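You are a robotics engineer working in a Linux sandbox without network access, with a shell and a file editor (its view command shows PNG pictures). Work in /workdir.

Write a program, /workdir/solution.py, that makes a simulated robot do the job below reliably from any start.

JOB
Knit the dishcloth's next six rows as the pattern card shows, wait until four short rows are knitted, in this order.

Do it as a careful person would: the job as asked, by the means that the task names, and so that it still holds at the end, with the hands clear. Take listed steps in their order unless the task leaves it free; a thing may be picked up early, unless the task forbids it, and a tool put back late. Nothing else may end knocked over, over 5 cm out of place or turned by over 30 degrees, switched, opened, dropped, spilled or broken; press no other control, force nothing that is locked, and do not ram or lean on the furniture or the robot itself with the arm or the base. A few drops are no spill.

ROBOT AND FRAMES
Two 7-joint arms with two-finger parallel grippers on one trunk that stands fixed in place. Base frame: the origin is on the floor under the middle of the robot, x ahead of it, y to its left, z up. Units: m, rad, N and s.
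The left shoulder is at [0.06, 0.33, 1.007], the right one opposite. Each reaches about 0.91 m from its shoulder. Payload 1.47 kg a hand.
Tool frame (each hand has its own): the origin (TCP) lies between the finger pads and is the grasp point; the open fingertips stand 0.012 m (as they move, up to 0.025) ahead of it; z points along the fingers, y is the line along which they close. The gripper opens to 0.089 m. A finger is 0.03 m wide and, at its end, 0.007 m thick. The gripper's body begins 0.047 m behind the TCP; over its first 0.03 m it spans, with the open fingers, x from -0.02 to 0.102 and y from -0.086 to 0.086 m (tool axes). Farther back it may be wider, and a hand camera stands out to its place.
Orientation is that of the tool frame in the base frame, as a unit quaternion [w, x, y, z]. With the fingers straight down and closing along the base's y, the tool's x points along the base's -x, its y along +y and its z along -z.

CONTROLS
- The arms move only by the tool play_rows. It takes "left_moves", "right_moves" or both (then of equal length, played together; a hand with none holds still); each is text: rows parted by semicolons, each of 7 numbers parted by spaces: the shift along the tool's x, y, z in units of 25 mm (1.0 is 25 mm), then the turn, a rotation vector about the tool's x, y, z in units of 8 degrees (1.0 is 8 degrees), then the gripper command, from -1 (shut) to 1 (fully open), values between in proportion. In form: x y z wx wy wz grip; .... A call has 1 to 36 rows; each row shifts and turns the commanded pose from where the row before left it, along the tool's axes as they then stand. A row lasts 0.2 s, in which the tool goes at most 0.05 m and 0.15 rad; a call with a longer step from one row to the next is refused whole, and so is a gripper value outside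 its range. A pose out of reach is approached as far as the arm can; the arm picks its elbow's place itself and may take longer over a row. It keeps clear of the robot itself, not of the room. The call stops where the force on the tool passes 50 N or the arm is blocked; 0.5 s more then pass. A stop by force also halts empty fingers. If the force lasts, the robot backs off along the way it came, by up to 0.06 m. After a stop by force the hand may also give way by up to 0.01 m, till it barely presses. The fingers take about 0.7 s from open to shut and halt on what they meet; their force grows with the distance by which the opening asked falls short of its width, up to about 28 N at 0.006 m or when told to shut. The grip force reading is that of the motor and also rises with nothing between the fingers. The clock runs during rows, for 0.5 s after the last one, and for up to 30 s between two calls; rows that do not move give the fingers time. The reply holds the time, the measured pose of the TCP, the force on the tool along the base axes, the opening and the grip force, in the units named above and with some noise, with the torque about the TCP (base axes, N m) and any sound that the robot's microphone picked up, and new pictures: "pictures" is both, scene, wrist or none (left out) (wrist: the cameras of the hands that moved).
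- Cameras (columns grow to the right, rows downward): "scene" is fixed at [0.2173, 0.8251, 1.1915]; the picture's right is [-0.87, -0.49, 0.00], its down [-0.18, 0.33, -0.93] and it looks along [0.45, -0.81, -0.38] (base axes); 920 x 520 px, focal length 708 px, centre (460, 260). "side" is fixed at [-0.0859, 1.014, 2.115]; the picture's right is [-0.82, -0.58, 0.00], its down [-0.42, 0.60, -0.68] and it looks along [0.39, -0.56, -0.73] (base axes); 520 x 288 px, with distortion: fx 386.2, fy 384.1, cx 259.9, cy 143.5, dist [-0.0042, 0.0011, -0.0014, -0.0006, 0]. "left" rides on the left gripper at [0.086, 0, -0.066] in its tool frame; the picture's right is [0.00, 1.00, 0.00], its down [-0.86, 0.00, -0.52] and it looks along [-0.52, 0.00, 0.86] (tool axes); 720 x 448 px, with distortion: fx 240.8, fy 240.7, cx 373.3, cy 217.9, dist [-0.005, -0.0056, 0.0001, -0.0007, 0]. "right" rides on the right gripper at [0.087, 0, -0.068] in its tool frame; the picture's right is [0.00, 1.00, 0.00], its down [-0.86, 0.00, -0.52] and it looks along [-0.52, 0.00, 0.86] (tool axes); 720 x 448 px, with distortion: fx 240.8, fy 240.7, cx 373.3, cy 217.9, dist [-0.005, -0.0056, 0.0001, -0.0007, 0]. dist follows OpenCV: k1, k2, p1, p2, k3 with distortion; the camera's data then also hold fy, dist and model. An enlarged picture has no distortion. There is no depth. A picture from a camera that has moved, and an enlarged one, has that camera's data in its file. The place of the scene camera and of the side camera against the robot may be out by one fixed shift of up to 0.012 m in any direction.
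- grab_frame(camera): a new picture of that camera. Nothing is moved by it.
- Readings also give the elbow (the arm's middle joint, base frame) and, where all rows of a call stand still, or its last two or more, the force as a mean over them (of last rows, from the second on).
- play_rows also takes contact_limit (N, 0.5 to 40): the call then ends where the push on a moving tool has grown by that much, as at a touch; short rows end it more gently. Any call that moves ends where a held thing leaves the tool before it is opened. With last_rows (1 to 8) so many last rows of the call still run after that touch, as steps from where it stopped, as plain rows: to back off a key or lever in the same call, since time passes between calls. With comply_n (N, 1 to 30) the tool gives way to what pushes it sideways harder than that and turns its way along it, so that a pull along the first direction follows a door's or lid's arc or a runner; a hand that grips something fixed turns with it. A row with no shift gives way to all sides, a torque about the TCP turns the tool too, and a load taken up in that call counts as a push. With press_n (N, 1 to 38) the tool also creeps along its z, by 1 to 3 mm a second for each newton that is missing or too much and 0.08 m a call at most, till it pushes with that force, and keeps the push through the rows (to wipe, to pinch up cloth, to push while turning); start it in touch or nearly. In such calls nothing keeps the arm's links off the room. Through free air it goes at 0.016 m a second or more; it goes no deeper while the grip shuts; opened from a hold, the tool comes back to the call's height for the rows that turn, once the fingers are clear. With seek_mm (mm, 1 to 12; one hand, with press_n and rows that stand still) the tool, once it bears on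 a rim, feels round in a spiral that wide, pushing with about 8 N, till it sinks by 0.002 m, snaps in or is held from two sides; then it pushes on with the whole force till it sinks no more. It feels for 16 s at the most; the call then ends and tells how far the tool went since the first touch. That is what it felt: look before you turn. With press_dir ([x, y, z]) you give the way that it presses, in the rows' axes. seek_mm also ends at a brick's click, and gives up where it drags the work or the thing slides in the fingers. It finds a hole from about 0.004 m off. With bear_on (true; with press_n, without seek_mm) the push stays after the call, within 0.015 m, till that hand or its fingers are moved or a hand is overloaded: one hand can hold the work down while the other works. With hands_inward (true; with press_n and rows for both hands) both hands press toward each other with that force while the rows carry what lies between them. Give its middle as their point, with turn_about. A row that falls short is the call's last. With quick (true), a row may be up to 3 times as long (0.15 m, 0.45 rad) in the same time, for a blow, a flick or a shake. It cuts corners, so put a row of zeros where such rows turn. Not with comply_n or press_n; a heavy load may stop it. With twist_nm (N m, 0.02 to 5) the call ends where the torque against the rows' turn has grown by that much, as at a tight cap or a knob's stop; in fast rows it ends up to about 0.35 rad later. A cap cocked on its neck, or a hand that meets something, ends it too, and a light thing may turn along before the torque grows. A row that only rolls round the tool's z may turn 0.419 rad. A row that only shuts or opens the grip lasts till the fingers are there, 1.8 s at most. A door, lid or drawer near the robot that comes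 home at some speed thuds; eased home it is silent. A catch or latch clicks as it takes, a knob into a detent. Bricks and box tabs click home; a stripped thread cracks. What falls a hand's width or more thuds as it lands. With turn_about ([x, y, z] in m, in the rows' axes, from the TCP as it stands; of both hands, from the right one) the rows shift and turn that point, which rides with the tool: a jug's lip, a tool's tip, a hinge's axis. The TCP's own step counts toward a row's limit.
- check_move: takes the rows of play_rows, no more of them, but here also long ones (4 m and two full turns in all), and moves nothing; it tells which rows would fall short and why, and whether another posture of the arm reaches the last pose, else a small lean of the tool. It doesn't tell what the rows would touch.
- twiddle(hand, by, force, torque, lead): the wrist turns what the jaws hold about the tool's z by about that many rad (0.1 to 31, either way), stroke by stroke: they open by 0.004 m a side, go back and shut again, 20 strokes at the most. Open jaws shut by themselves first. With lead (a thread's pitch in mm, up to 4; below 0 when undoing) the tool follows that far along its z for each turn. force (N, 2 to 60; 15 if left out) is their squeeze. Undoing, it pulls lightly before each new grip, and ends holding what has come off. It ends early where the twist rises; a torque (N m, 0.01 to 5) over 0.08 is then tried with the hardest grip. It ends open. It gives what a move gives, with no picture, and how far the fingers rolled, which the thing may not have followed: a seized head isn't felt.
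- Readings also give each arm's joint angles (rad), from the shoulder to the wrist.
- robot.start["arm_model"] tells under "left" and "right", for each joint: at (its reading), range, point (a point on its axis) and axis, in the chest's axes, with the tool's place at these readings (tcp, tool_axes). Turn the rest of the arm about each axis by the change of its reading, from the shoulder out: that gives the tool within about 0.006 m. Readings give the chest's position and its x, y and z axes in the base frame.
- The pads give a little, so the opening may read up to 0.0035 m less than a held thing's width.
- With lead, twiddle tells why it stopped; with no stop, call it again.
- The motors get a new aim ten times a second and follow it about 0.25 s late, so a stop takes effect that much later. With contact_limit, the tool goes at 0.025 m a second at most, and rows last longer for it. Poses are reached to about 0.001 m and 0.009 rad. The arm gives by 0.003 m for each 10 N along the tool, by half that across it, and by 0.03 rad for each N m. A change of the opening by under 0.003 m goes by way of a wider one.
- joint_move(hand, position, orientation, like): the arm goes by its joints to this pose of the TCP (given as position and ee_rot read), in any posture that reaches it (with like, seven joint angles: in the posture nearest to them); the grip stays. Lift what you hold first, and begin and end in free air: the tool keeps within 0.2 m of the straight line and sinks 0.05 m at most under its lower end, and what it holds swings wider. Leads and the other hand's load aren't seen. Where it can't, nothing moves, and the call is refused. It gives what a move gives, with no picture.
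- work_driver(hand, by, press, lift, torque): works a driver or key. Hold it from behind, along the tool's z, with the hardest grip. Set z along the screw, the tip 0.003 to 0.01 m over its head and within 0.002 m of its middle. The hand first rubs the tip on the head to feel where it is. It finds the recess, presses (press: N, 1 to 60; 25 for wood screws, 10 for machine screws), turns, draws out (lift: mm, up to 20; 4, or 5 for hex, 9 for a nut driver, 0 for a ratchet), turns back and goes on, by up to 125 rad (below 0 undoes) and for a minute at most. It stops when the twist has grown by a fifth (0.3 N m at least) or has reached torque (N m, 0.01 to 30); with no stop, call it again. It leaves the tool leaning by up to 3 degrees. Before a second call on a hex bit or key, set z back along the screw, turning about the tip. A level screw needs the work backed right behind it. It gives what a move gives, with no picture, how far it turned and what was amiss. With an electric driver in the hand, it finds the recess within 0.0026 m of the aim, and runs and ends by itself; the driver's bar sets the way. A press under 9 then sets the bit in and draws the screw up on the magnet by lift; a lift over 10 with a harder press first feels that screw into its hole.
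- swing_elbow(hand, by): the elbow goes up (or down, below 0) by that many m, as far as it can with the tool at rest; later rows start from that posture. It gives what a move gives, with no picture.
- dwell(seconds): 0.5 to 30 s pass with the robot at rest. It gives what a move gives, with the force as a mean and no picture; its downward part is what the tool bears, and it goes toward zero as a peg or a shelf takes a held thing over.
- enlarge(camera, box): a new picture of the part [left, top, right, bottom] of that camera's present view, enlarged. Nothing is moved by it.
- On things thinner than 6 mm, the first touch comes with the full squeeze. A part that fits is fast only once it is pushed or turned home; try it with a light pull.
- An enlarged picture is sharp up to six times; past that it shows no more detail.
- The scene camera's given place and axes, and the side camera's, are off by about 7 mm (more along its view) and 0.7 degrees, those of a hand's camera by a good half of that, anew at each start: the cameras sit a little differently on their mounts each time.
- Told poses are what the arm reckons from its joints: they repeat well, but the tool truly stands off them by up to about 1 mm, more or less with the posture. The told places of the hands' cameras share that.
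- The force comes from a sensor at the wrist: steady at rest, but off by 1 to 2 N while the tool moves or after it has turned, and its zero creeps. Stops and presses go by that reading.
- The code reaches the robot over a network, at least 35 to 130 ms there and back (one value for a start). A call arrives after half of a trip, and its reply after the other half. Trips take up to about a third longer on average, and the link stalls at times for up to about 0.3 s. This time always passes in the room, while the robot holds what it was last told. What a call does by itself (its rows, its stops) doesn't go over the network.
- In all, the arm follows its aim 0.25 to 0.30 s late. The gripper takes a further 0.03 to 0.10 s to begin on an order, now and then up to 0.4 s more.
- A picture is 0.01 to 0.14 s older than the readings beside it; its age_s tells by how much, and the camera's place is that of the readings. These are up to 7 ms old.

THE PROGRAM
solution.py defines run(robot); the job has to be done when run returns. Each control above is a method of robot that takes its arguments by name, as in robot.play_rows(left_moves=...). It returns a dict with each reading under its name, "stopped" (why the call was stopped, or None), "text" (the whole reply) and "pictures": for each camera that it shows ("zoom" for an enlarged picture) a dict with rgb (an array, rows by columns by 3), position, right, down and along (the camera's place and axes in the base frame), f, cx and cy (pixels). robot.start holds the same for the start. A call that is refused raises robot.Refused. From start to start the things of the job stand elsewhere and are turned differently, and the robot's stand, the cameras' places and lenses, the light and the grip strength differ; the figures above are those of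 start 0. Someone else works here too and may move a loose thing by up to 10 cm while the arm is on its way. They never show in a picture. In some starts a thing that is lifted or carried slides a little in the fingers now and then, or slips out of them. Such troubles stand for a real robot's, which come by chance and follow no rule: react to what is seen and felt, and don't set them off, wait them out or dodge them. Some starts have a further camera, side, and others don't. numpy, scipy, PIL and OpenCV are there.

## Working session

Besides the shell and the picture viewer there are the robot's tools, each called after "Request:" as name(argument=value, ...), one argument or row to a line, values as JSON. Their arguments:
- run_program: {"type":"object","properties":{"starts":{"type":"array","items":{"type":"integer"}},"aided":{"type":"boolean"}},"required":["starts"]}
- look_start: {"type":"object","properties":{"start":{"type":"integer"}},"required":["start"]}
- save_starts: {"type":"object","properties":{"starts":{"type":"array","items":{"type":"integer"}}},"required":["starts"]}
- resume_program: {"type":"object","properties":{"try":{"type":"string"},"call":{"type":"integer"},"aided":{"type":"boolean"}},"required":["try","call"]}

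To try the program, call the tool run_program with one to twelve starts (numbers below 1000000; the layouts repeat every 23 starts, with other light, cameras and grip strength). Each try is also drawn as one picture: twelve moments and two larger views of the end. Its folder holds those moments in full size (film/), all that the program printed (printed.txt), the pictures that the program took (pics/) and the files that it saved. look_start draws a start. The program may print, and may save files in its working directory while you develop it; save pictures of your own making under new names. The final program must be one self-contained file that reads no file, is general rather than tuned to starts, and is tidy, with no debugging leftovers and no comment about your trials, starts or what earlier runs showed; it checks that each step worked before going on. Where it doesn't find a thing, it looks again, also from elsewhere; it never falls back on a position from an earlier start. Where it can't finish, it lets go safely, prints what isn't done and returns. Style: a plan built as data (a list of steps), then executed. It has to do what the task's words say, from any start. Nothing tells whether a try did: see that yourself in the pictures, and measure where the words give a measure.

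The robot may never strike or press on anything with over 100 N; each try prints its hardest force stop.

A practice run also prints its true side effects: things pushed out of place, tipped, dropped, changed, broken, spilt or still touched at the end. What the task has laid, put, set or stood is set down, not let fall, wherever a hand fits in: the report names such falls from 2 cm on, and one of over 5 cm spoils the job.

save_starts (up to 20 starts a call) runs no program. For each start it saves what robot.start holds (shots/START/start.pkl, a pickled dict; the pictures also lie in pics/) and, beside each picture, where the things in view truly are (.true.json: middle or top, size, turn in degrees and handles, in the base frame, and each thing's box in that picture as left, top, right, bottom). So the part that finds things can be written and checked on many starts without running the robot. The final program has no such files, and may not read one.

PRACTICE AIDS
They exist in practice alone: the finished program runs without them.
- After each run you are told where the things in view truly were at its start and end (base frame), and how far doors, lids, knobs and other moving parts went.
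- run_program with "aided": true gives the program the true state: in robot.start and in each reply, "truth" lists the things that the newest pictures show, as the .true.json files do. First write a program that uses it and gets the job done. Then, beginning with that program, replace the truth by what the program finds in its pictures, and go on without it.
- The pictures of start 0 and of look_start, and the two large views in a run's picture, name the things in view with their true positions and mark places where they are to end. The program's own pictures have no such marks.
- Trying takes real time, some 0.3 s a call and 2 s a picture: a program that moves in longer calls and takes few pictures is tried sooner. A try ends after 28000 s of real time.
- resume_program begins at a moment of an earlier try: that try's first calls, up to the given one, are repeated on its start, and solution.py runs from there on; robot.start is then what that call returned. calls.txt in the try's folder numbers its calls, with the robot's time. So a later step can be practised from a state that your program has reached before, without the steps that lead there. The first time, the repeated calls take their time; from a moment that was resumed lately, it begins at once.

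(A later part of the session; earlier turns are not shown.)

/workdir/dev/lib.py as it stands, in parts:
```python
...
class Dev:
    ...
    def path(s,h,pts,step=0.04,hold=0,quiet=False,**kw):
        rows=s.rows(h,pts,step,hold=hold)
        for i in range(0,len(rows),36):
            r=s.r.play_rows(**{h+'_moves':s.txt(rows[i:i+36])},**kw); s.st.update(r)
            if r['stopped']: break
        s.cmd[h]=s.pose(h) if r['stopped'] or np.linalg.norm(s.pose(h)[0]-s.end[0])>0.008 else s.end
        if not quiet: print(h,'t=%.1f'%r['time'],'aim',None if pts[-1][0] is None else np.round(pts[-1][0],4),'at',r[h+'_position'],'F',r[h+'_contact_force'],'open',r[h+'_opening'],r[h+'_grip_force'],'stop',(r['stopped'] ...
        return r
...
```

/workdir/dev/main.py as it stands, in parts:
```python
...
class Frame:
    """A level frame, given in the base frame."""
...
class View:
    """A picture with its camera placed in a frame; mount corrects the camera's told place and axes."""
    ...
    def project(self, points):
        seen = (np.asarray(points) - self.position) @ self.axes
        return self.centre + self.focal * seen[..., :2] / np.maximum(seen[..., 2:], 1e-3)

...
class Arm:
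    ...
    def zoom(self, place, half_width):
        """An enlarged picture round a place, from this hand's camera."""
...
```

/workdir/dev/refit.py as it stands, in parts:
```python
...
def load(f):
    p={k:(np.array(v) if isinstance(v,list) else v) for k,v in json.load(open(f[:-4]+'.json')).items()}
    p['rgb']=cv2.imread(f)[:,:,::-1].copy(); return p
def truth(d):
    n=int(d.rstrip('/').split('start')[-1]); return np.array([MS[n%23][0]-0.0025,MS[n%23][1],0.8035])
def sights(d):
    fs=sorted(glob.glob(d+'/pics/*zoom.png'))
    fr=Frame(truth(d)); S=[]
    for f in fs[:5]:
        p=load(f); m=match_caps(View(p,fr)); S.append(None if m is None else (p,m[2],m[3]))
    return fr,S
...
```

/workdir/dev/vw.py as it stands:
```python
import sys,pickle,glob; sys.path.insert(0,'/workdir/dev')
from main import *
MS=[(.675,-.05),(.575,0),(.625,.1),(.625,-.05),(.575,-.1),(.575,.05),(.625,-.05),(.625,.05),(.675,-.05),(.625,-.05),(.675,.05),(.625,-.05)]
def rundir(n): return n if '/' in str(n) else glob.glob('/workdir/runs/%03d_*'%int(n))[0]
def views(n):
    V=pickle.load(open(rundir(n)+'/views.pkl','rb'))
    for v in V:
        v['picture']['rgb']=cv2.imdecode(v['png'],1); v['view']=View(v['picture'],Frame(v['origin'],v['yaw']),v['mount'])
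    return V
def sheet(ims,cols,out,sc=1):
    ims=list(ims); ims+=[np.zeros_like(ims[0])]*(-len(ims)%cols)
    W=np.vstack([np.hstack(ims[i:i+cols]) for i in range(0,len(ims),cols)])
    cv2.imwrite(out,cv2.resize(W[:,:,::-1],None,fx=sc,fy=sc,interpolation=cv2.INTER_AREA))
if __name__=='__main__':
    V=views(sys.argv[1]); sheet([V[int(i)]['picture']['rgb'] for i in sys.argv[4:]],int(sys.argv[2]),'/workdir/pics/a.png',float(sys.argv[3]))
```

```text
truly, parts that move: stitch dial turns from 0 (shut) to 240 (open) degrees: 120 at the start, 120 to 120 on the way, 120 at the end; carriage handle turns from 0 (shut) to 80 (open) degrees: 0 at the start, 0 to 0 on the way, 0 at the end; carriage slides from -440 (shut) to 440 (open) mm: -276 at the start, -277 to 229.7 on the way, -276.8 at the end; first left needle slides from 0 (shut) to 70 (open) mm: 69.5 at the start, 22.3 to 69.5 on the way, 69.5 at the end; second left needle slides from 0 (shut) to 70 (open) mm: 69.5 at the start, 22.3 to 69.5 on the way, 69.5 at the end; third left needle slides from 0 (shut) to 70 (open) mm: 69.5 at the start, 22.3 to 69.5 on the way, 69.5 at the end; fourth left needle slides from 0 (shut) to 70 (open) mm: 69.5 at the start, 22.3 to 69.5 on the way, 69.5 at the end; fifth left needle slides from 0 (shut) to 70 (open) mm: 69.5 at the start, 22.3 to 69.5 on the way, 22.3 at the end
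Rows 30 to 35 are knitted.

start 206: the program ran to its end; ended at 306 s after 147 calls; force stops 0; side effects: none; picture: runs/036_start206/film.png
truly, at the start (base frame, m): knitting machine middle [0.625, 0.0, 0.736], turned -90.0 degrees; fortieth right needle middle [0.656, -0.257, 0.795], slid to 0.0 (shut 0.0, open 0.07); forty-first right needle middle [0.656, -0.263, 0.795], slid to 0.0 (shut 0.0, open 0.07); thirty-ninth right needle middle [0.656, -0.25, 0.795], slid to 0.0 (shut 0.0, open 0.07); forty-second right needle middle [0.656, -0.27, 0.795], slid to 0.0 (shut 0.0, open 0.07); thirty-eighth right needle middle [0.656, -0.244, 0.795], slid to 0.0 (shut 0.0, open 0.07); forty-third right needle middle [0.656, -0.276, 0.795], slid to 0.0 (shut 0.0, open 0.07); thirty-seventh right needle middle [0.656, -0.237, 0.795], slid to 0.0 (shut 0.0, open 0.07); forty-fourth right needle middle [0.656, -0.283, 0.795], slid to 0.0 (shut 0.0, open 0.07); thirty-sixth right needle middle [0.656, -0.231, 0.795], slid to 0.0 (shut 0.0, open 0.07); forty-fifth right needle middle [0.655, -0.289, 0.795], slid to 0.0 (shut 0.0, open 0.07); thirty-fifth right needle middle [0.656, -0.224, 0.795], slid to 0.0 (shut 0.0, open 0.07); forty-sixth right needle middle [0.655, -0.296, 0.795], slid to 0.0 (shut 0.0, open 0.07); thirty-fourth right needle middle [0.656, -0.218, 0.795], slid to 0.0 (shut 0.0, open 0.07); forty-seventh right needle middle [0.655, -0.302, 0.795], slid to 0.0 (shut 0.0, open 0.07); thirty-third right needle middle [0.656, -0.211, 0.795], slid to 0.0 (shut 0.0, open 0.07)
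truly, at the end (base frame, m): knitting machine middle [0.625, 0.0, 0.736], turned -90.0 degrees; stitch dial middle [0.601, 0.277, 0.834], turned to 120.0 degrees (shut 0.0, open 240.0); carriage middle [0.594, 0.277, 0.813], slid to -0.2772 (shut -0.44, open 0.44); carriage handle middle [0.637, 0.277, 0.861], turned to -0.0 degrees (shut 0.0, open 80.0); left hold lever middle [0.637, 0.356, 0.805], slid to 0.0 (shut 0.0, open 0.013); fifty-fourth right needle middle [0.655, -0.348, 0.795], slid to 0.0 (shut 0.0, open 0.07); fifty-fifth right needle middle [0.655, -0.354, 0.795], slid to 0.0 (shut 0.0, open 0.07); fifty-third right needle middle [0.655, -0.341, 0.795], slid to 0.0 (shut 0.0, open 0.07); fifty-sixth right needle middle [0.655, -0.361, 0.795], slid to 0.0 (shut 0.0, open 0.07); fifty-second right needle middle [0.655, -0.335, 0.795], slid to 0.0 (shut 0.0, open 0.07); fifty-seventh right needle middle [0.655, -0.367, 0.795], slid to 0.0 (shut 0.0, open 0.07); fifty-first right needle middle [0.655, -0.328, 0.795], slid to 0.0 (shut 0.0, open 0.07); fifty-eighth right needle middle [0.655, -0.374, 0.795], slid to 0.0 (shut 0.0, open 0.07); fiftieth right needle middle [0.655, -0.322, 0.795], slid to 0.0 (shut 0.0, open 0.07); fifty-ninth right needle middle [0.655, -0.38, 0.795], slid to 0.0 (shut 0.0, open 0.07); forty-ninth right needle middle [0.655, -0.315, 0.795], slid to 0.0 (shut 0.0, open 0.07)
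truly, parts that move: fortieth right needle slides from 0 (shut) to 70 (open) mm: 0 at the start, 0 to 0 on the way, 0 at the end; forty-first right needle slides from 0 (shut) to 70 (open) mm: 0 at the start, 0 to 0 on the way, 0 at the end; thirty-ninth right needle slides from 0 (shut) to 70 (open) mm: 0 at the start, 0 to 0 on the way, 0 at the end; forty-second right needle slides from 0 (shut) to 70 (open) mm: 0 at the start, 0 to 0 on the way, 0 at the end; thirty-eighth right needle slides from 0 (shut) to 70 (open) mm: 0 at the start, 0 to 0 on the way, 0 at the end; forty-third right needle slides from 0 (shut) to 70 (open) mm: 0 at the start, 0 to 0 on the way, 0 at the end; thirty-seventh right needle slides from 0 (shut) to 70 (open) mm: 0 at the start, 0 to 0 on the way, 0 at the end; forty-fourth right needle slides from 0 (shut) to 70 (open) mm: 0 at the start, 0 to 0 on the way, 0 at the end
Rows 30 to 35 are knitted.

start 207: the program ran to its end; ended at 287 s after 147 calls; force stops 0; side effects: none; picture: runs/036_start207/film.png
truly, at the start (base frame, m): knitting machine middle [0.675, -0.05, 0.736], turned -90.0 degrees; stitch dial middle [0.651, 0.226, 0.834], turned to 120.0 degrees (shut 0.0, open 240.0); carriage middle [0.644, 0.226, 0.813], slid to -0.276 (shut -0.44, open 0.44); carriage handle middle [0.687, 0.226, 0.861], turned to 0.0 degrees (shut 0.0, open 80.0); fourteenth left needle middle [0.636, 0.038, 0.795], slid to 0.0695 (shut 0.0, open 0.07); thirteenth left needle middle [0.636, 0.031, 0.795], slid to 0.0695 (shut 0.0, open 0.07); twelfth left needle middle [0.636, 0.025, 0.795], slid to 0.0695 (shut 0.0, open 0.07); eleventh left needle middle [0.636, 0.018, 0.795], slid to 0.0695 (shut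 0.0, open 0.07); tenth left needle middle [0.636, 0.012, 0.795], slid to 0.0695 (shut 0.0, open 0.07); ninth left needle middle [0.636, 0.005, 0.795], slid to 0.0695 (shut 0.0, open 0.07); right hold lever middle [0.687, 0.147, 0.805], slid to 0.0 (shut 0.0, open 0.013); eighth left needle middle [0.636, -0.001, 0.795], slid to 0.0695 (shut 0.0, open 0.07); seventh left needle middle [0.636, -0.008, 0.795], slid to 0.0695 (shut 0.0, open 0.07); sixth left needle middle [0.636, -0.014, 0.795], slid to 0.0695 (shut 0.0, open 0.07); fifth left needle middle [0.636, -0.021, 0.795], slid to 0.0695 (shut 0.0, open 0.07); right slip lever middle [0.713, 0.127, 0.816], slid to 0.0 (shut 0.0, open 0.013)
truly, at the end (base frame, m): knitting machine middle [0.675, -0.05, 0.736], turned -90.0 degrees; stitch dial middle [0.651, 0.227, 0.834], turned to 120.0 degrees (shut 0.0, open 240.0); carriage middle [0.644, 0.227, 0.813], slid to -0.2774 (shut -0.44, open 0.44); carriage handle middle [0.687, 0.227, 0.861], turned to 0.0 degrees (shut 0.0, open 80.0); left hold lever middle [0.687, 0.306, 0.805], slid to 0.0 (shut 0.0, open 0.013); left slip lever middle [0.713, 0.326, 0.816], slid to 0.0 (shut 0.0, open 0.013); sixty-first left needle middle [0.706, 0.343, 0.795], slid to 0.0 (shut 0.0, open 0.07); sixtieth left needle middle [0.706, 0.337, 0.795], slid to 0.0 (shut 0.0, open 0.07); sixty-second left needle middle [0.706, 0.35, 0.795], slid to 0.0 (shut 0.0, open 0.07); fifty-ninth left needle middle [0.706, 0.33, 0.795], slid to 0.0 (shut 0.0, open 0.07); sixty-third left needle middle [0.706, 0.356, 0.795], slid to 0.0 (shut 0.0, open 0.07); fifty-eighth left needle middle [0.706, 0.324, 0.795], slid to 0.0 (shut 0.0, open 0.07); sixty-fourth left needle middle [0.706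, 0.363, 0.795], slid to 0.0 (shut 0.0, open 0.07); sixty-fifth left needle middle [0.706, 0.369, 0.795], slid to 0.0 (shut 0.0, open 0.07); sixty-sixth left needle middle [0.706, 0.376, 0.795], slid to 0.0 (shut 0.0, open 0.07); fifty-fourth right needle middle [0.705, -0.398, 0.795], slid to 0.0 (shut 0.0, open 0.07)
truly, parts that move: stitch dial turns from 0 (shut) to 240 (open) degrees: 120 at the start, 120 to 120 on the way, 120 at the end; carriage slides from -440 (shut) to 440 (open) mm: -276 at the start, -277.4 to 229.2 on the way, -277.4 at the end; carriage handle turns from 0 (shut) to 80 (open) degrees: 0 at the start, 0 to 0 on the way, 0 at the end; fourteenth left needle slides from 0 (shut) to 70 (open) mm: 69.5 at the start, 22.3 to 69.5 on the way, 22.3 at the end; thirteenth left needle slides from 0 (shut) to 70 (open) mm: 69.5 at the start, 22.3 to 69.5 on the way, 22.3 at the end; twelfth left needle slides from 0 (shut) to 70 (open) mm: 69.5 at the start, 22.3 to 69.5 on the way, 22.3 at the end; eleventh left needle slides from 0 (shut) to 70 (open) mm: 69.5 at the start, 22.3 to 69.5 on the way, 22.3 at the end; tenth left needle slides from 0 (shut) to 70 (open) mm: 69.5 at the start, 22.3 to 69.5 on the way, 22.4 at the end
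Rows 30 to 35 are knitted.

start 208: the program ran to its end; ended at 297 s after 146 calls; force stops 0; side effects: none; picture: runs/036_start208/film.png
truly, at the start (base frame, m): knitting machine middle [0.575, 0.0, 0.736], turned -90.0 degrees; carriage handle middle [0.587, 0.276, 0.861], turned to 0.0 degrees (shut 0.0, open 80.0); stitch dial middle [0.551, 0.276, 0.834], turned to 120.0 degrees (shut 0.0, open 240.0); thirtieth right needle middle [0.606, -0.192, 0.795], slid to 0.0 (shut 0.0, open 0.07); thirty-first right needle middle [0.606, -0.198, 0.795], slid to 0.0 (shut 0.0, open 0.07); twenty-ninth right needle middle [0.606, -0.185, 0.795], slid to 0.0 (shut 0.0, open 0.07); thirty-second right needle middle [0.606, -0.205, 0.795], slid to 0.0 (shut 0.0, open 0.07); twenty-eighth right needle middle [0.606, -0.179, 0.795], slid to 0.0 (shut 0.0, open 0.07); thirty-third right needle middle [0.606, -0.211, 0.795], slid to 0.0 (shut 0.0, open 0.07); twenty-seventh right needle middle [0.606, -0.172, 0.795], slid to 0.0 (shut 0.0, open 0.07); thirty-fourth right needle middle [0.606, -0.218, 0.795], slid to 0.0 (shut 0.0, open 0.07); twenty-sixth right needle middle [0.606, -0.166, 0.795], slid to 0.0 (shut 0.0, open 0.07); thirty-fifth right needle middle [0.606, -0.224, 0.795], slid to 0.0 (shut 0.0, open 0.07); fourteenth left needle middle [0.536, 0.088, 0.795], slid to 0.0695 (shut 0.0, open 0.07); twenty-fifth right needle middle [0.606, -0.159, 0.795], slid to 0.0 (shut 0.0, open 0.07); thirty-sixth right needle middle [0.606, -0.231, 0.795], slid to 0.0 (shut 0.0, open 0.07)
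truly, at the end (base frame, m): knitting machine middle [0.575, 0.0, 0.736], turned -90.0 degrees; stitch dial middle [0.551, 0.277, 0.834], turned to 120.0 degrees (shut 0.0, open 240.0); carriage middle [0.544, 0.277, 0.813], slid to -0.277 (shut -0.44, open 0.44); carriage handle middle [0.587, 0.277, 0.861], turned to 0.0 degrees (shut 0.0, open 80.0); left hold lever middle [0.587, 0.355, 0.805], slid to 0.0 (shut 0.0, open 0.013); left slip lever middle [0.613, 0.375, 0.816], slid to 0.0 (shut 0.0, open 0.013); fifty-fourth right needle middle [0.605, -0.348, 0.795], slid to 0.0 (shut 0.0, open 0.07); fifty-fifth right needle middle [0.605, -0.354, 0.795], slid to 0.0 (shut 0.0, open 0.07); fifty-third right needle middle [0.605, -0.341, 0.795], slid to 0.0 (shut 0.0, open 0.07); fifty-sixth right needle middle [0.605, -0.361, 0.795], slid to 0.0 (shut 0.0, open 0.07); fifty-second right needle middle [0.605, -0.335, 0.795], slid to 0.0 (shut 0.0, open 0.07); fifty-seventh right needle middle [0.605, -0.367, 0.795], slid to 0.0 (shut 0.0, open 0.07); fifty-first right needle middle [0.605, -0.328, 0.795], slid to 0.0 (shut 0.0, open 0.07); fifty-eighth right needle middle [0.605, -0.374, 0.795], slid to 0.0 (shut 0.0, open 0.07); fiftieth right needle middle [0.605, -0.322, 0.795], slid to 0.0 (shut 0.0, open 0.07); fifty-ninth right needle middle [0.605, -0.38, 0.795], slid to 0.0 (shut 0.0, open 0.07)
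truly, parts that move: carriage handle turns from 0 (shut) to 80 (open) degrees: 0 at the start, 0 to 0 on the way, 0 at the end; stitch dial turns from 0 (shut) to 240 (open) degrees: 120 at the start, 120 to 120 on the way, 120 at the end; thirtieth right needle slides from 0 (shut) to 70 (open) mm: 0 at the start, 0 to 0 on the way, 0 at the end; thirty-first right needle slides from 0 (shut) to 70 (open) mm: 0 at the start, 0 to 0 on the way, 0 at the end; twenty-ninth right needle slides from 0 (shut) to 70 (open) mm: 0 at the start, 0 to 0 on the way, 0 at the end; thirty-second right needle slides from 0 (shut) to 70 (open) mm: 0 at the start, 0 to 0 on the way, 0 at the end; twenty-eighth right needle slides from 0 (shut) to 70 (open) mm: 0 at the start, 0 to 0 on the way, 0 at the end; thirty-third right needle slides from 0 (shut) to 70 (open) mm: 0 at the start, 0 to 0 on the way, 0 at the end
Rows 30 to 35 are knitted.

start 209: the program ran to its end; ended at 285 s after 146 calls; force stops 0; side effects: none; picture: runs/036_start209/film.png
truly, at the start (base frame, m): knitting machine middle [0.625, 0.1, 0.736], turned -90.0 degrees; stitch dial middle [0.601, 0.376, 0.834], turned to 120.0 degrees (shut 0.0, open 240.0); carriage handle middle [0.637, 0.376, 0.861], turned to 0.0 degrees (shut 0.0, open 80.0); carriage middle [0.594, 0.376, 0.813], slid to -0.276 (shut -0.44, open 0.44); right hold lever middle [0.637, 0.297, 0.805], slid to 0.0 (shut 0.0, open 0.013); fourteenth left needle middle [0.586, 0.188, 0.795], slid to 0.0695 (shut 0.0, open 0.07); thirteenth left needle middle [0.586, 0.181, 0.795], slid to 0.0695 (shut 0.0, open 0.07); twelfth left needle middle [0.586, 0.175, 0.795], slid to 0.0695 (shut 0.0, open 0.07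); eleventh left needle middle [0.586, 0.168, 0.795], slid to 0.0695 (shut 0.0, open 0.07); right slip lever middle [0.663, 0.277, 0.816], slid to 0.0 (shut 0.0, open 0.013); tenth left needle middle [0.586, 0.162, 0.795], slid to 0.0695 (shut 0.0, open 0.07); ninth left needle middle [0.586, 0.155, 0.795], slid to 0.0695 (shut 0.0, open 0.07); eighth left needle middle [0.586, 0.149, 0.795], slid to 0.0695 (shut 0.0, open 0.07); twenty-eighth left needle middle [0.656, 0.279, 0.795], slid to 0.0 (shut 0.0, open 0.07); seventh left needle middle [0.586, 0.142, 0.795], slid to 0.0695 (shut 0.0, open 0.07); twenty-sixth left needle middle [0.656, 0.266, 0.795], slid to 0.0 (shut 0.0, open 0.07)
truly, at the end (base frame, m): knitting machine middle [0.625, 0.1, 0.736], turned -90.0 degrees; stitch dial middle [0.601, 0.376, 0.834], turned to 120.0 degrees (shut 0.0, open 240.0); carriage middle [0.594, 0.376, 0.813], slid to -0.2759 (shut -0.44, open 0.44); carriage handle middle [0.637, 0.376, 0.861], turned to 0.0 degrees (shut 0.0, open 80.0); left hold lever middle [0.637, 0.454, 0.805], slid to 0.0 (shut 0.0, open 0.013); left slip lever middle [0.663, 0.474, 0.816], slid to 0.0 (shut 0.0, open 0.013); fifty-fourth right needle middle [0.656, -0.248, 0.795], slid to 0.0 (shut 0.0, open 0.07); fifty-fifth right needle middle [0.656, -0.254, 0.795], slid to 0.0 (shut 0.0, open 0.07); fifty-third right needle middle [0.656, -0.241, 0.795], slid to 0.0 (shut 0.0, open 0.07); fifty-sixth right needle middle [0.656, -0.261, 0.795], slid to 0.0 (shut 0.0, open 0.07); fifty-second right needle middle [0.656, -0.235, 0.795], slid to 0.0 (shut 0.0, open 0.07); fifty-seventh right needle middle [0.656, -0.267, 0.795], slid to 0.0 (shut 0.0, open 0.07); sixty-first left needle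 middle [0.656, 0.493, 0.795], slid to 0.0 (shut 0.0, open 0.07); sixtieth left needle middle [0.656, 0.487, 0.795], slid to 0.0 (shut 0.0, open 0.07); fifty-first right needle middle [0.656, -0.228, 0.795], slid to 0.0 (shut 0.0, open 0.07); sixty-second left needle middle [0.656, 0.5, 0.795], slid to 0.0 (shut 0.0, open 0.07)
truly, parts that move: stitch dial turns from 0 (shut) to 240 (open) degrees: 120 at the start, 120 to 120 on the way, 120 at the end; carriage handle turns from 0 (shut) to 80 (open) degrees: 0 at the start, 0 to 0 on the way, 0 at the end; carriage slides from -440 (shut) to 440 (open) mm: -276 at the start, -276.7 to 230.3 on the way, -275.9 at the end; right hold lever slides from 0 (shut) to 13 (open) mm: 0 at the start, 0 to 13 on the way, -0 at the end; fourteenth left needle slides from 0 (shut) to 70 (open) mm: 69.5 at the start, 22.3 to 69.5 on the way, 22.3 at the end; thirteenth left needle slides from 0 (shut) to 70 (open) mm: 69.5 at the start, 22.3 to 69.5 on the way, 22.3 at the end; twelfth left needle slides from 0 (shut) to 70 (open) mm: 69.5 at the start, 22.3 to 69.5 on the way, 22.3 at the end; eleventh left needle slides from 0 (shut) to 70 (open) mm: 69.5 at the start, 22.3 to 69.5 on the way, 22.4 at the end
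Rows 30 to 35 are knitted.

start 210: the program ran to its end; ended at 295 s after 146 calls; force stops 0; side effects: none; picture: runs/036_start210/film.png
truly, at the start (base frame, m): knitting machine middle [0.625, -0.05, 0.736], turned -90.0 degrees; stitch dial middle [0.601, 0.226, 0.834], turned to 120.0 degrees (shut 0.0, open 240.0); carriage handle middle [0.637, 0.226, 0.861], turned to 0.0 degrees (shut 0.0, open 80.0); carriage middle [0.594, 0.226, 0.813], slid to -0.276 (shut -0.44, open 0.44); right hold lever middle [0.637, 0.147, 0.805], slid to 0.0 (shut 0.0, open 0.013); right slip lever middle [0.663, 0.127, 0.816], slid to 0.0 (shut 0.0, open 0.013); fourteenth left needle middle [0.586, 0.038, 0.795], slid to 0.0695 (shut 0.0, open 0.07); twenty-sixth left needle middle [0.656, 0.116, 0.795], slid to 0.0 (shut 0.0, open 0.07); thirteenth left needle middle [0.586, 0.031, 0.795], slid to 0.0695 (shut 0.0, open 0.07); left hold lever middle [0.637, 0.304, 0.805], slid to 0.0 (shut 0.0, open 0.013); twenty-fifth left needle middle [0.656, 0.109, 0.795], slid to 0.0 (shut 0.0, open 0.07); twenty-fourth left needle middle [0.656, 0.103, 0.795], slid to 0.0 (shut 0.0, open 0.07); twelfth left needle middle [0.586, 0.025, 0.795], slid to 0.0695 (shut 0.0, open 0.07); eleventh left needle middle [0.586, 0.018, 0.795], slid to 0.0695 (shut 0.0, open 0.07); twenty-second left needle middle [0.656, 0.09, 0.795], slid to 0.0 (shut 0.0, open 0.07); twenty-first left needle middle [0.656, 0.083, 0.795], slid to 0.0 (shut 0.0, open 0.07)
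truly, at the end (base frame, m): knitting machine middle [0.625, -0.05, 0.736], turned -90.0 degrees; stitch dial middle [0.601, 0.227, 0.834], turned to 120.0 degrees (shut 0.0, open 240.0); carriage middle [0.594, 0.227, 0.813], slid to -0.2767 (shut -0.44, open 0.44); carriage handle middle [0.637, 0.226, 0.861], turned to 0.0 degrees (shut 0.0, open 80.0); left hold lever middle [0.637, 0.305, 0.805], slid to 0.0 (shut 0.0, open 0.013); fifty-fourth right needle middle [0.655, -0.398, 0.795], slid to 0.0 (shut 0.0, open 0.07); fifty-fifth right needle middle [0.655, -0.404, 0.795], slid to 0.0 (shut 0.0, open 0.07); fifty-third right needle middle [0.655, -0.391, 0.795], slid to 0.0 (shut 0.0, open 0.07); fifty-sixth right needle middle [0.655, -0.411, 0.795], slid to 0.0 (shut 0.0, open 0.07); fifty-second right needle middle [0.655, -0.385, 0.795], slid to 0.0 (shut 0.0, open 0.07); fifty-seventh right needle middle [0.655, -0.417, 0.795], slid to 0.0 (shut 0.0, open 0.07); fifty-first right needle middle [0.655, -0.378, 0.795], slid to 0.0 (shut 0.0, open 0.07); fifty-eighth right needle middle [0.655, -0.424, 0.795], slid to 0.0 (shut 0.0, open 0.07); fiftieth right needle middle [0.655, -0.372, 0.795], slid to 0.0 (shut 0.0, open 0.07); fifty-ninth right needle middle [0.655, -0.43, 0.795], slid to 0.0 (shut 0.0, open 0.07); forty-ninth right needle middle [0.655, -0.365, 0.795], slid to 0.0 (shut 0.0, open 0.07)
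truly, parts that move: stitch dial turns from 0 (shut) to 240 (open) degrees: 120 at the start, 120 to 120 on the way, 120 at the end; carriage handle turns from 0 (shut) to 80 (open) degrees: 0 at the start, 0 to 0 on the way, 0 at the end; carriage slides from -440 (shut) to 440 (open) mm: -276 at the start, -277.5 to 230.3 on the way, -276.7 at the end; right hold lever slides from 0 (shut) to 13 (open) mm: 0 at the start, 0 to 13 on the way, -0 at the end; right slip lever slides from 0 (shut) to 13 (open) mm: 0 at the start, 0 to 0 on the way, 0 at the end; fourteenth left needle slides from 0 (shut) to 70 (open) mm: 69.5 at the start, 22.3 to 69.5 on the way, 22.3 at the end; twenty-sixth left needle slides from 0 (shut) to 70 (open) mm: 0 at the start, 0 to 0 on the way, 0 at the end; thirteenth left needle slides from 0 (shut) to 70 (open) mm: 69.5 at the start, 22.3 to 69.5 on the way, 22.4 at the end
Rows 30 to 35 are knitted.

start 211: the program ran to its end; ended at 293 s after 147 calls; force stops 0; side effects: none; picture: runs/036_start211/film.png
truly, at the start (base frame, m): knitting machine middle [0.575, -0.1, 0.736], turned -90.0 degrees; first left needle middle [0.536, -0.097, 0.795], slid to 0.0695 (shut 0.0, open 0.07); second left needle middle [0.536, -0.09, 0.795], slid to 0.0695 (shut 0.0, open 0.07); third left needle middle [0.536, -0.084, 0.795], slid to 0.0695 (shut 0.0, open 0.07); stitch dial middle [0.551, 0.176, 0.834], turned to 120.0 degrees (shut 0.0, open 240.0); fourth left needle middle [0.536, -0.077, 0.795], slid to 0.0695 (shut 0.0, open 0.07); carriage handle middle [0.587, 0.176, 0.861], turned to 0.0 degrees (shut 0.0, open 80.0); fifth left needle middle [0.536, -0.071, 0.795], slid to 0.0695 (shut 0.0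, open 0.07); fourteenth left needle middle [0.536, -0.012, 0.795], slid to 0.0695 (shut 0.0, open 0.07); nineteenth right needle middle [0.606, -0.22, 0.795], slid to 0.0 (shut 0.0, open 0.07); eighteenth right needle middle [0.606, -0.214, 0.795], slid to 0.0 (shut 0.0, open 0.07); twentieth right needle middle [0.606, -0.227, 0.795], slid to 0.0 (shut 0.0, open 0.07); seventeenth right needle middle [0.606, -0.207, 0.795], slid to 0.0 (shut 0.0, open 0.07); twenty-first right needle middle [0.606, -0.233, 0.795], slid to 0.0 (shut 0.0, open 0.07); sixteenth right needle middle [0.606, -0.201, 0.795], slid to 0.0 (shut 0.0, open 0.07); twenty-second right needle middle [0.606, -0.24, 0.795], slid to 0.0 (shut 0.0, open 0.07)
truly, at the end (base frame, m): knitting machine middle [0.575, -0.1, 0.736], turned -90.0 degrees; stitch dial middle [0.551, 0.178, 0.834], turned to 120.0 degrees (shut 0.0, open 240.0); carriage middle [0.544, 0.178, 0.813], slid to -0.2778 (shut -0.44, open 0.44); carriage handle middle [0.587, 0.178, 0.861], turned to 0.0 degrees (shut 0.0, open 80.0); left hold lever middle [0.587, 0.256, 0.805], slid to 0.0 (shut 0.0, open 0.013); left slip lever middle [0.613, 0.276, 0.816], slid to 0.0 (shut 0.0, open 0.013); fifty-fourth right needle middle [0.605, -0.448, 0.795], slid to 0.0 (shut 0.0, open 0.07); fifty-fifth right needle middle [0.605, -0.454, 0.795], slid to 0.0 (shut 0.0, open 0.07); fifty-third right needle middle [0.605, -0.441, 0.795], slid to 0.0 (shut 0.0, open 0.07); fifty-sixth right needle middle [0.605, -0.461, 0.795], slid to 0.0 (shut 0.0, open 0.07); fifty-second right needle middle [0.605, -0.435, 0.795], slid to 0.0 (shut 0.0, open 0.07); fifty-seventh right needle middle [0.605, -0.467, 0.795], slid to 0.0 (shut 0.0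, open 0.07); fifty-first right needle middle [0.605, -0.428, 0.795], slid to 0.0 (shut 0.0, open 0.07); fifty-eighth right needle middle [0.605, -0.474, 0.795], slid to 0.0 (shut 0.0, open 0.07); fiftieth right needle middle [0.605, -0.422, 0.795], slid to 0.0 (shut 0.0, open 0.07); fifty-ninth right needle middle [0.605, -0.48, 0.795], slid to 0.0 (shut 0.0, open 0.07)
truly, parts that move: first left needle slides from 0 (shut) to 70 (open) mm: 69.5 at the start, 22.3 to 69.5 on the way, 69.5 at the end; second left needle slides from 0 (shut) to 70 (open) mm: 69.5 at the start, 22.3 to 69.5 on the way, 69.5 at the end; third left needle slides from 0 (shut) to 70 (open) mm: 69.5 at the start, 22.3 to 69.5 on the way, 69.5 at the end; stitch dial turns from 0 (shut) to 240 (open) degrees: 120 at the start, 120 to 120 on the way, 120 at the end; fourth left needle slides from 0 (shut) to 70 (open) mm: 69.5 at the start, 22.3 to 69.5 on the way, 69.5 at the end; carriage handle turns from 0 (shut) to 80 (open) degrees: 0 at the start, 0 to 0 on the way, 0 at the end; fifth left needle slides from 0 (shut) to 70 (open) mm: 69.5 at the start, 22.3 to 69.5 on the way, 22.4 at the end; fourteenth left needle slides from 0 (shut) to 70 (open) mm: 69.5 at the start, 22.3 to 69.5 on the way, 22.3 at the end
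Rows 30 to 35 are knitted.
```

```bash
cd /workdir && python - <<'E'
import sys; sys.path.insert(0,'dev')
from refit import *
from vw import sheet
A=[];B=[]
for d in sorted(glob.glob('runs/036_*')):
    fs=sorted(glob.glob(d+'/pics/*zoom.png')); car,nd,ct=[load(f)['rgb'][::-1,::-1] for f in fs[-3:]]
    t=np.hstack([cv2.resize(car,(240,150),interpolation=cv2.INTER_AREA),cv2.resize(nd[70:370,100:660],(280,150),interpolation=cv2.INTER_AREA),cv2.resize(ct[:,90:630],(180,150),interpolation=cv2.INTER_AREA)]).copy()
    cv2.putText(t,d[-3:],(3,16),0,.55,(255,0,0),2); A.append(t)
    p=load(glob.glob(d+'/pics/005_scene.png')[0]); u=View(p,Frame(truth(d))).project([0.2,-0.03,0.1]).astype(int)
    B.append(cv2.getRectSubPix(p['rgb'],(200,240),(float(u[0]),float(u[1]))))
sheet(A,2,'pics/a.png'); sheet(B,6,'pics/b.png',1.2)
E
```

```text
(no output)
```

View /workdir/pics/a.png

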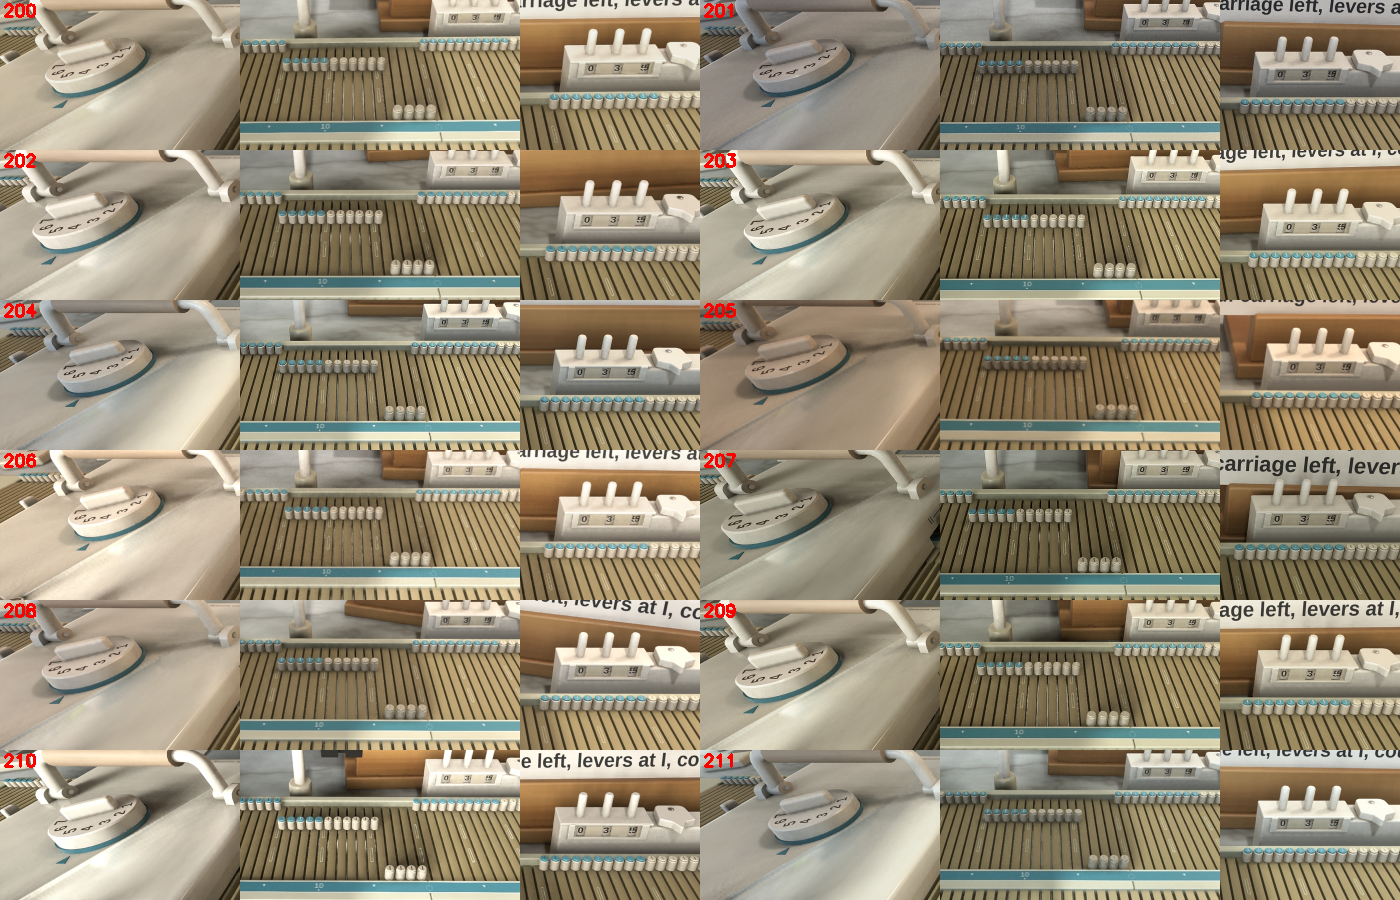

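View /workdir/pics/b.png

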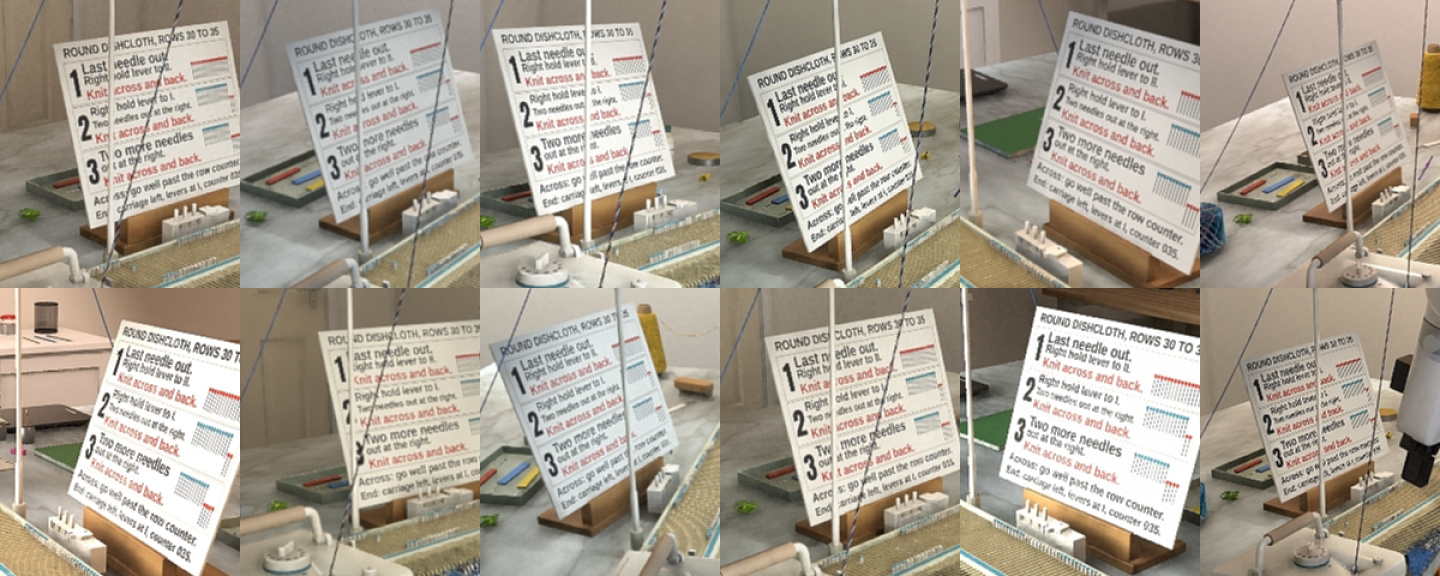

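Request:
run_program(
  starts=[212,213,214,215,216,217,218,219,220,221,222],
)

```text
start 212: the program ran to its end; ended at 292 s after 147 calls; force stops 0; side effects: none; picture: runs/037_start212/film.png
truly, at the start (base frame, m): knitting machine middle [0.575, 0.05, 0.736], turned -90.0 degrees; fourteenth left needle middle [0.536, 0.138, 0.795], slid to 0.0695 (shut 0.0, open 0.07); stitch dial middle [0.551, 0.326, 0.834], turned to 120.0 degrees (shut 0.0, open 240.0); thirteenth left needle middle [0.536, 0.131, 0.795], slid to 0.0695 (shut 0.0, open 0.07); twelfth left needle middle [0.536, 0.125, 0.795], slid to 0.0695 (shut 0.0, open 0.07); carriage handle middle [0.587, 0.326, 0.861], turned to 0.0 degrees (shut 0.0, open 80.0); eleventh left needle middle [0.536, 0.118, 0.795], slid to 0.0695 (shut 0.0, open 0.07); tenth left needle middle [0.536, 0.112, 0.795], slid to 0.0695 (shut 0.0, open 0.07); ninth left needle middle [0.536, 0.105, 0.795], slid to 0.0695 (shut 0.0, open 0.07); eighth left needle middle [0.536, 0.099, 0.795], slid to 0.0695 (shut 0.0, open 0.07); carriage middle [0.544, 0.326, 0.813], slid to -0.276 (shut -0.44, open 0.44); seventh left needle middle [0.536, 0.092, 0.795], slid to 0.0695 (shut 0.0, open 0.07); right hold lever middle [0.587, 0.247, 0.805], slid to 0.0 (shut 0.0, open 0.013); sixth left needle middle [0.536, 0.086, 0.795], slid to 0.0695 (shut 0.0, open 0.07); twenty-seventh right needle middle [0.606, -0.122, 0.795], slid to 0.0 (shut 0.0, open 0.07); twenty-eighth right needle middle [0.606, -0.129, 0.795], slid to 0.0 (shut 0.0, open 0.07)
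truly, at the end (base frame, m): knitting machine middle [0.575, 0.05, 0.736], turned -90.0 degrees; stitch dial middle [0.551, 0.327, 0.834], turned to 120.0 degrees (shut 0.0, open 240.0); carriage middle [0.544, 0.327, 0.813], slid to -0.2774 (shut -0.44, open 0.44); carriage handle middle [0.587, 0.327, 0.861], turned to 0.0 degrees (shut 0.0, open 80.0); left hold lever middle [0.587, 0.406, 0.805], slid to 0.0 (shut 0.0, open 0.013); left slip lever middle [0.613, 0.426, 0.816], slid to 0.0 (shut 0.0, open 0.013); fifty-fourth right needle middle [0.606, -0.298, 0.795], slid to 0.0 (shut 0.0, open 0.07); fifty-fifth right needle middle [0.606, -0.304, 0.795], slid to 0.0 (shut 0.0, open 0.07); fifty-third right needle middle [0.606, -0.291, 0.795], slid to 0.0 (shut 0.0, open 0.07); sixty-first left needle middle [0.606, 0.443, 0.795], slid to 0.0 (shut 0.0, open 0.07); sixtieth left needle middle [0.606, 0.437, 0.795], slid to 0.0 (shut 0.0, open 0.07); fifty-sixth right needle middle [0.606, -0.311, 0.795], slid to 0.0 (shut 0.0, open 0.07); sixty-second left needle middle [0.606, 0.45, 0.795], slid to 0.0 (shut 0.0, open 0.07); fifty-ninth left needle middle [0.606, 0.43, 0.795], slid to 0.0 (shut 0.0, open 0.07); fifty-second right needle middle [0.606, -0.285, 0.795], slid to 0.0 (shut 0.0, open 0.07); fifty-seventh right needle middle [0.606, -0.317, 0.795], slid to 0.0 (shut 0.0, open 0.07)
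truly, parts that move: fourteenth left needle slides from 0 (shut) to 70 (open) mm: 69.5 at the start, 22.3 to 69.5 on the way, 22.3 at the end; stitch dial turns from 0 (shut) to 240 (open) degrees: 120 at the start, 120 to 120 on the way, 120 at the end; thirteenth left needle slides from 0 (shut) to 70 (open) mm: 69.5 at the start, 22.3 to 69.5 on the way, 22.4 at the end; twelfth left needle slides from 0 (shut) to 70 (open) mm: 69.5 at the start, 22.3 to 69.5 on the way, 22.3 at the end; carriage handle turns from 0 (shut) to 80 (open) degrees: 0 at the start, 0 to 0 on the way, 0 at the end; eleventh left needle slides from 0 (shut) to 70 (open) mm: 69.5 at the start, 22.3 to 69.5 on the way, 22.3 at the end; tenth left needle slides from 0 (shut) to 70 (open) mm: 69.5 at the start, 22.3 to 69.5 on the way, 22.4 at the end; ninth left needle slides from 0 (shut) to 70 (open) mm: 69.5 at the start, 22.3 to 69.5 on the way, 22.3 at the end
Rows 30 to 35 are knitted.

start 213: the program ran to its end; ended at 291 s after 147 calls; force stops 0; side effects: none; picture: runs/037_start213/film.png
truly, at the start (base frame, m): knitting machine middle [0.625, -0.05, 0.736], turned -90.0 degrees; stitch dial middle [0.601, 0.226, 0.834], turned to 120.0 degrees (shut 0.0, open 240.0); carriage handle middle [0.637, 0.226, 0.861], turned to 0.0 degrees (shut 0.0, open 80.0); twenty-seventh right needle middle [0.656, -0.222, 0.795], slid to 0.0 (shut 0.0, open 0.07); twenty-sixth right needle middle [0.656, -0.216, 0.795], slid to 0.0 (shut 0.0, open 0.07); twenty-eighth right needle middle [0.656, -0.229, 0.795], slid to 0.0 (shut 0.0, open 0.07); twenty-fifth right needle middle [0.656, -0.209, 0.795], slid to 0.0 (shut 0.0, open 0.07); twenty-ninth right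 needle middle [0.656, -0.235, 0.795], slid to 0.0 (shut 0.0, open 0.07); twenty-fourth right needle middle [0.656, -0.203, 0.795], slid to 0.0 (shut 0.0, open 0.07); thirtieth right needle middle [0.656, -0.242, 0.795], slid to 0.0 (shut 0.0, open 0.07); twenty-third right needle middle [0.656, -0.196, 0.795], slid to 0.0 (shut 0.0, open 0.07); thirty-first right needle middle [0.656, -0.248, 0.795], slid to 0.0 (shut 0.0, open 0.07); twenty-second right needle middle [0.656, -0.19, 0.795], slid to 0.0 (shut 0.0, open 0.07); thirty-second right needle middle [0.656, -0.255, 0.795], slid to 0.0 (shut 0.0, open 0.07); twenty-first right needle middle [0.656, -0.183, 0.795], slid to 0.0 (shut 0.0, open 0.07); thirty-third right needle middle [0.656, -0.261, 0.795], slid to 0.0 (shut 0.0, open 0.07)
truly, at the end (base frame, m): knitting machine middle [0.625, -0.05, 0.736], turned -90.0 degrees; stitch dial middle [0.601, 0.227, 0.834], turned to 120.0 degrees (shut 0.0, open 240.0); carriage middle [0.594, 0.227, 0.813], slid to -0.2772 (shut -0.44, open 0.44); carriage handle middle [0.637, 0.227, 0.861], turned to 0.0 degrees (shut 0.0, open 80.0); left hold lever middle [0.637, 0.306, 0.805], slid to 0.0 (shut 0.0, open 0.013); left slip lever middle [0.663, 0.326, 0.816], slid to 0.0 (shut 0.0, open 0.013); fifty-fourth right needle middle [0.655, -0.398, 0.795], slid to 0.0 (shut 0.0, open 0.07); fifty-fifth right needle middle [0.655, -0.404, 0.795], slid to 0.0 (shut 0.0, open 0.07); fifty-third right needle middle [0.655, -0.391, 0.795], slid to 0.0 (shut 0.0, open 0.07); fifty-sixth right needle middle [0.655, -0.411, 0.795], slid to 0.0 (shut 0.0, open 0.07); fifty-second right needle middle [0.655, -0.385, 0.795], slid to 0.0 (shut 0.0, open 0.07); fifty-seventh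 right needle middle [0.655, -0.417, 0.795], slid to 0.0 (shut 0.0, open 0.07); sixtieth left needle middle [0.656, 0.337, 0.795], slid to 0.0 (shut 0.0, open 0.07); sixty-first left needle middle [0.656, 0.343, 0.795], slid to 0.0 (shut 0.0, open 0.07); fifty-ninth left needle middle [0.656, 0.33, 0.795], slid to 0.0 (shut 0.0, open 0.07); sixty-second left needle middle [0.656, 0.35, 0.795], slid to 0.0 (shut 0.0, open 0.07)
truly, parts that move: stitch dial turns from 0 (shut) to 240 (open) degrees: 120 at the start, 120 to 120 on the way, 120 at the end; carriage handle turns from 0 (shut) to 80 (open) degrees: 0 at the start, 0 to 0 on the way, 0 at the end; twenty-seventh right needle slides from 0 (shut) to 70 (open) mm: 0 at the start, 0 to 0 on the way, 0 at the end; twenty-sixth right needle slides from 0 (shut) to 70 (open) mm: 0 at the start, 0 to 0 on the way, 0 at the end; twenty-eighth right needle slides from 0 (shut) to 70 (open) mm: 0 at the start, 0 to 0 on the way, 0 at the end; twenty-fifth right needle slides from 0 (shut) to 70 (open) mm: 0 at the start, 0 to 0 on the way, 0 at the end; twenty-ninth right needle slides from 0 (shut) to 70 (open) mm: 0 at the start, 0 to 0 on the way, 0 at the end; twenty-fourth right needle slides from 0 (shut) to 70 (open) mm: 0 at the start, 0 to 0 on the way, 0 at the end
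Rows 30 to 35 are knitted.

start 214: the program ran to its end; ended at 288 s after 147 calls; force stops 0; side effects: none; picture: runs/037_start214/film.png
truly, at the start (base frame, m): knitting machine middle [0.625, 0.05, 0.736], turned -90.0 degrees; fourteenth left needle middle [0.586, 0.138, 0.795], slid to 0.0695 (shut 0.0, open 0.07); thirteenth left needle middle [0.586, 0.131, 0.795], slid to 0.0695 (shut 0.0, open 0.07); twelfth left needle middle [0.586, 0.125, 0.795], slid to 0.0695 (shut 0.0, open 0.07); eleventh left needle middle [0.586, 0.118, 0.795], slid to 0.0695 (shut 0.0, open 0.07); stitch dial middle [0.601, 0.326, 0.834], turned to 120.0 degrees (shut 0.0, open 240.0); tenth left needle middle [0.586, 0.112, 0.795], slid to 0.0695 (shut 0.0, open 0.07); ninth left needle middle [0.586, 0.105, 0.795], slid to 0.0695 (shut 0.0, open 0.07); carriage handle middle [0.637, 0.326, 0.861], turned to 0.0 degrees (shut 0.0, open 80.0); eighth left needle middle [0.586, 0.099, 0.795], slid to 0.0695 (shut 0.0, open 0.07); seventh left needle middle [0.586, 0.092, 0.795], slid to 0.0695 (shut 0.0, open 0.07); sixth left needle middle [0.586, 0.086, 0.795], slid to 0.0695 (shut 0.0, open 0.07); fifth left needle middle [0.586, 0.079, 0.795], slid to 0.0695 (shut 0.0, open 0.07); yarn tension dial middle [0.728, 0.122, 1.187], turned to 90.0 degrees (shut 0.0, open 180.0); carriage middle [0.594, 0.326, 0.813], slid to -0.276 (shut -0.44, open 0.44); fourth left needle middle [0.586, 0.073, 0.795], slid to 0.0695 (shut 0.0, open 0.07)
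truly, at the end (base frame, m): knitting machine middle [0.625, 0.05, 0.736], turned -90.0 degrees; stitch dial middle [0.601, 0.326, 0.834], turned to 120.0 degrees (shut 0.0, open 240.0); carriage middle [0.594, 0.326, 0.813], slid to -0.2763 (shut -0.44, open 0.44); carriage handle middle [0.637, 0.326, 0.861], turned to 0.0 degrees (shut 0.0, open 80.0); left hold lever middle [0.637, 0.405, 0.805], slid to 0.0 (shut 0.0, open 0.013); fifty-fourth right needle middle [0.655, -0.298, 0.795], slid to 0.0 (shut 0.0, open 0.07); fifty-fifth right needle middle [0.655, -0.304, 0.795], slid to 0.0 (shut 0.0, open 0.07); fifty-third right needle middle [0.655, -0.291, 0.795], slid to 0.0 (shut 0.0, open 0.07); fifty-sixth right needle middle [0.655, -0.311, 0.795], slid to 0.0 (shut 0.0, open 0.07); fifty-second right needle middle [0.656, -0.285, 0.795], slid to 0.0 (shut 0.0, open 0.07); fifty-seventh right needle middle [0.655, -0.317, 0.795], slid to 0.0 (shut 0.0, open 0.07); fifty-first right needle middle [0.656, -0.278, 0.795], slid to 0.0 (shut 0.0, open 0.07); fifty-eighth right needle middle [0.655, -0.324, 0.795], slid to 0.0 (shut 0.0, open 0.07); fiftieth right needle middle [0.656, -0.272, 0.795], slid to 0.0 (shut 0.0, open 0.07); fifty-ninth right needle middle [0.655, -0.33, 0.795], slid to 0.0 (shut 0.0, open 0.07); forty-ninth right needle middle [0.656, -0.265, 0.795], slid to 0.0 (shut 0.0, open 0.07)
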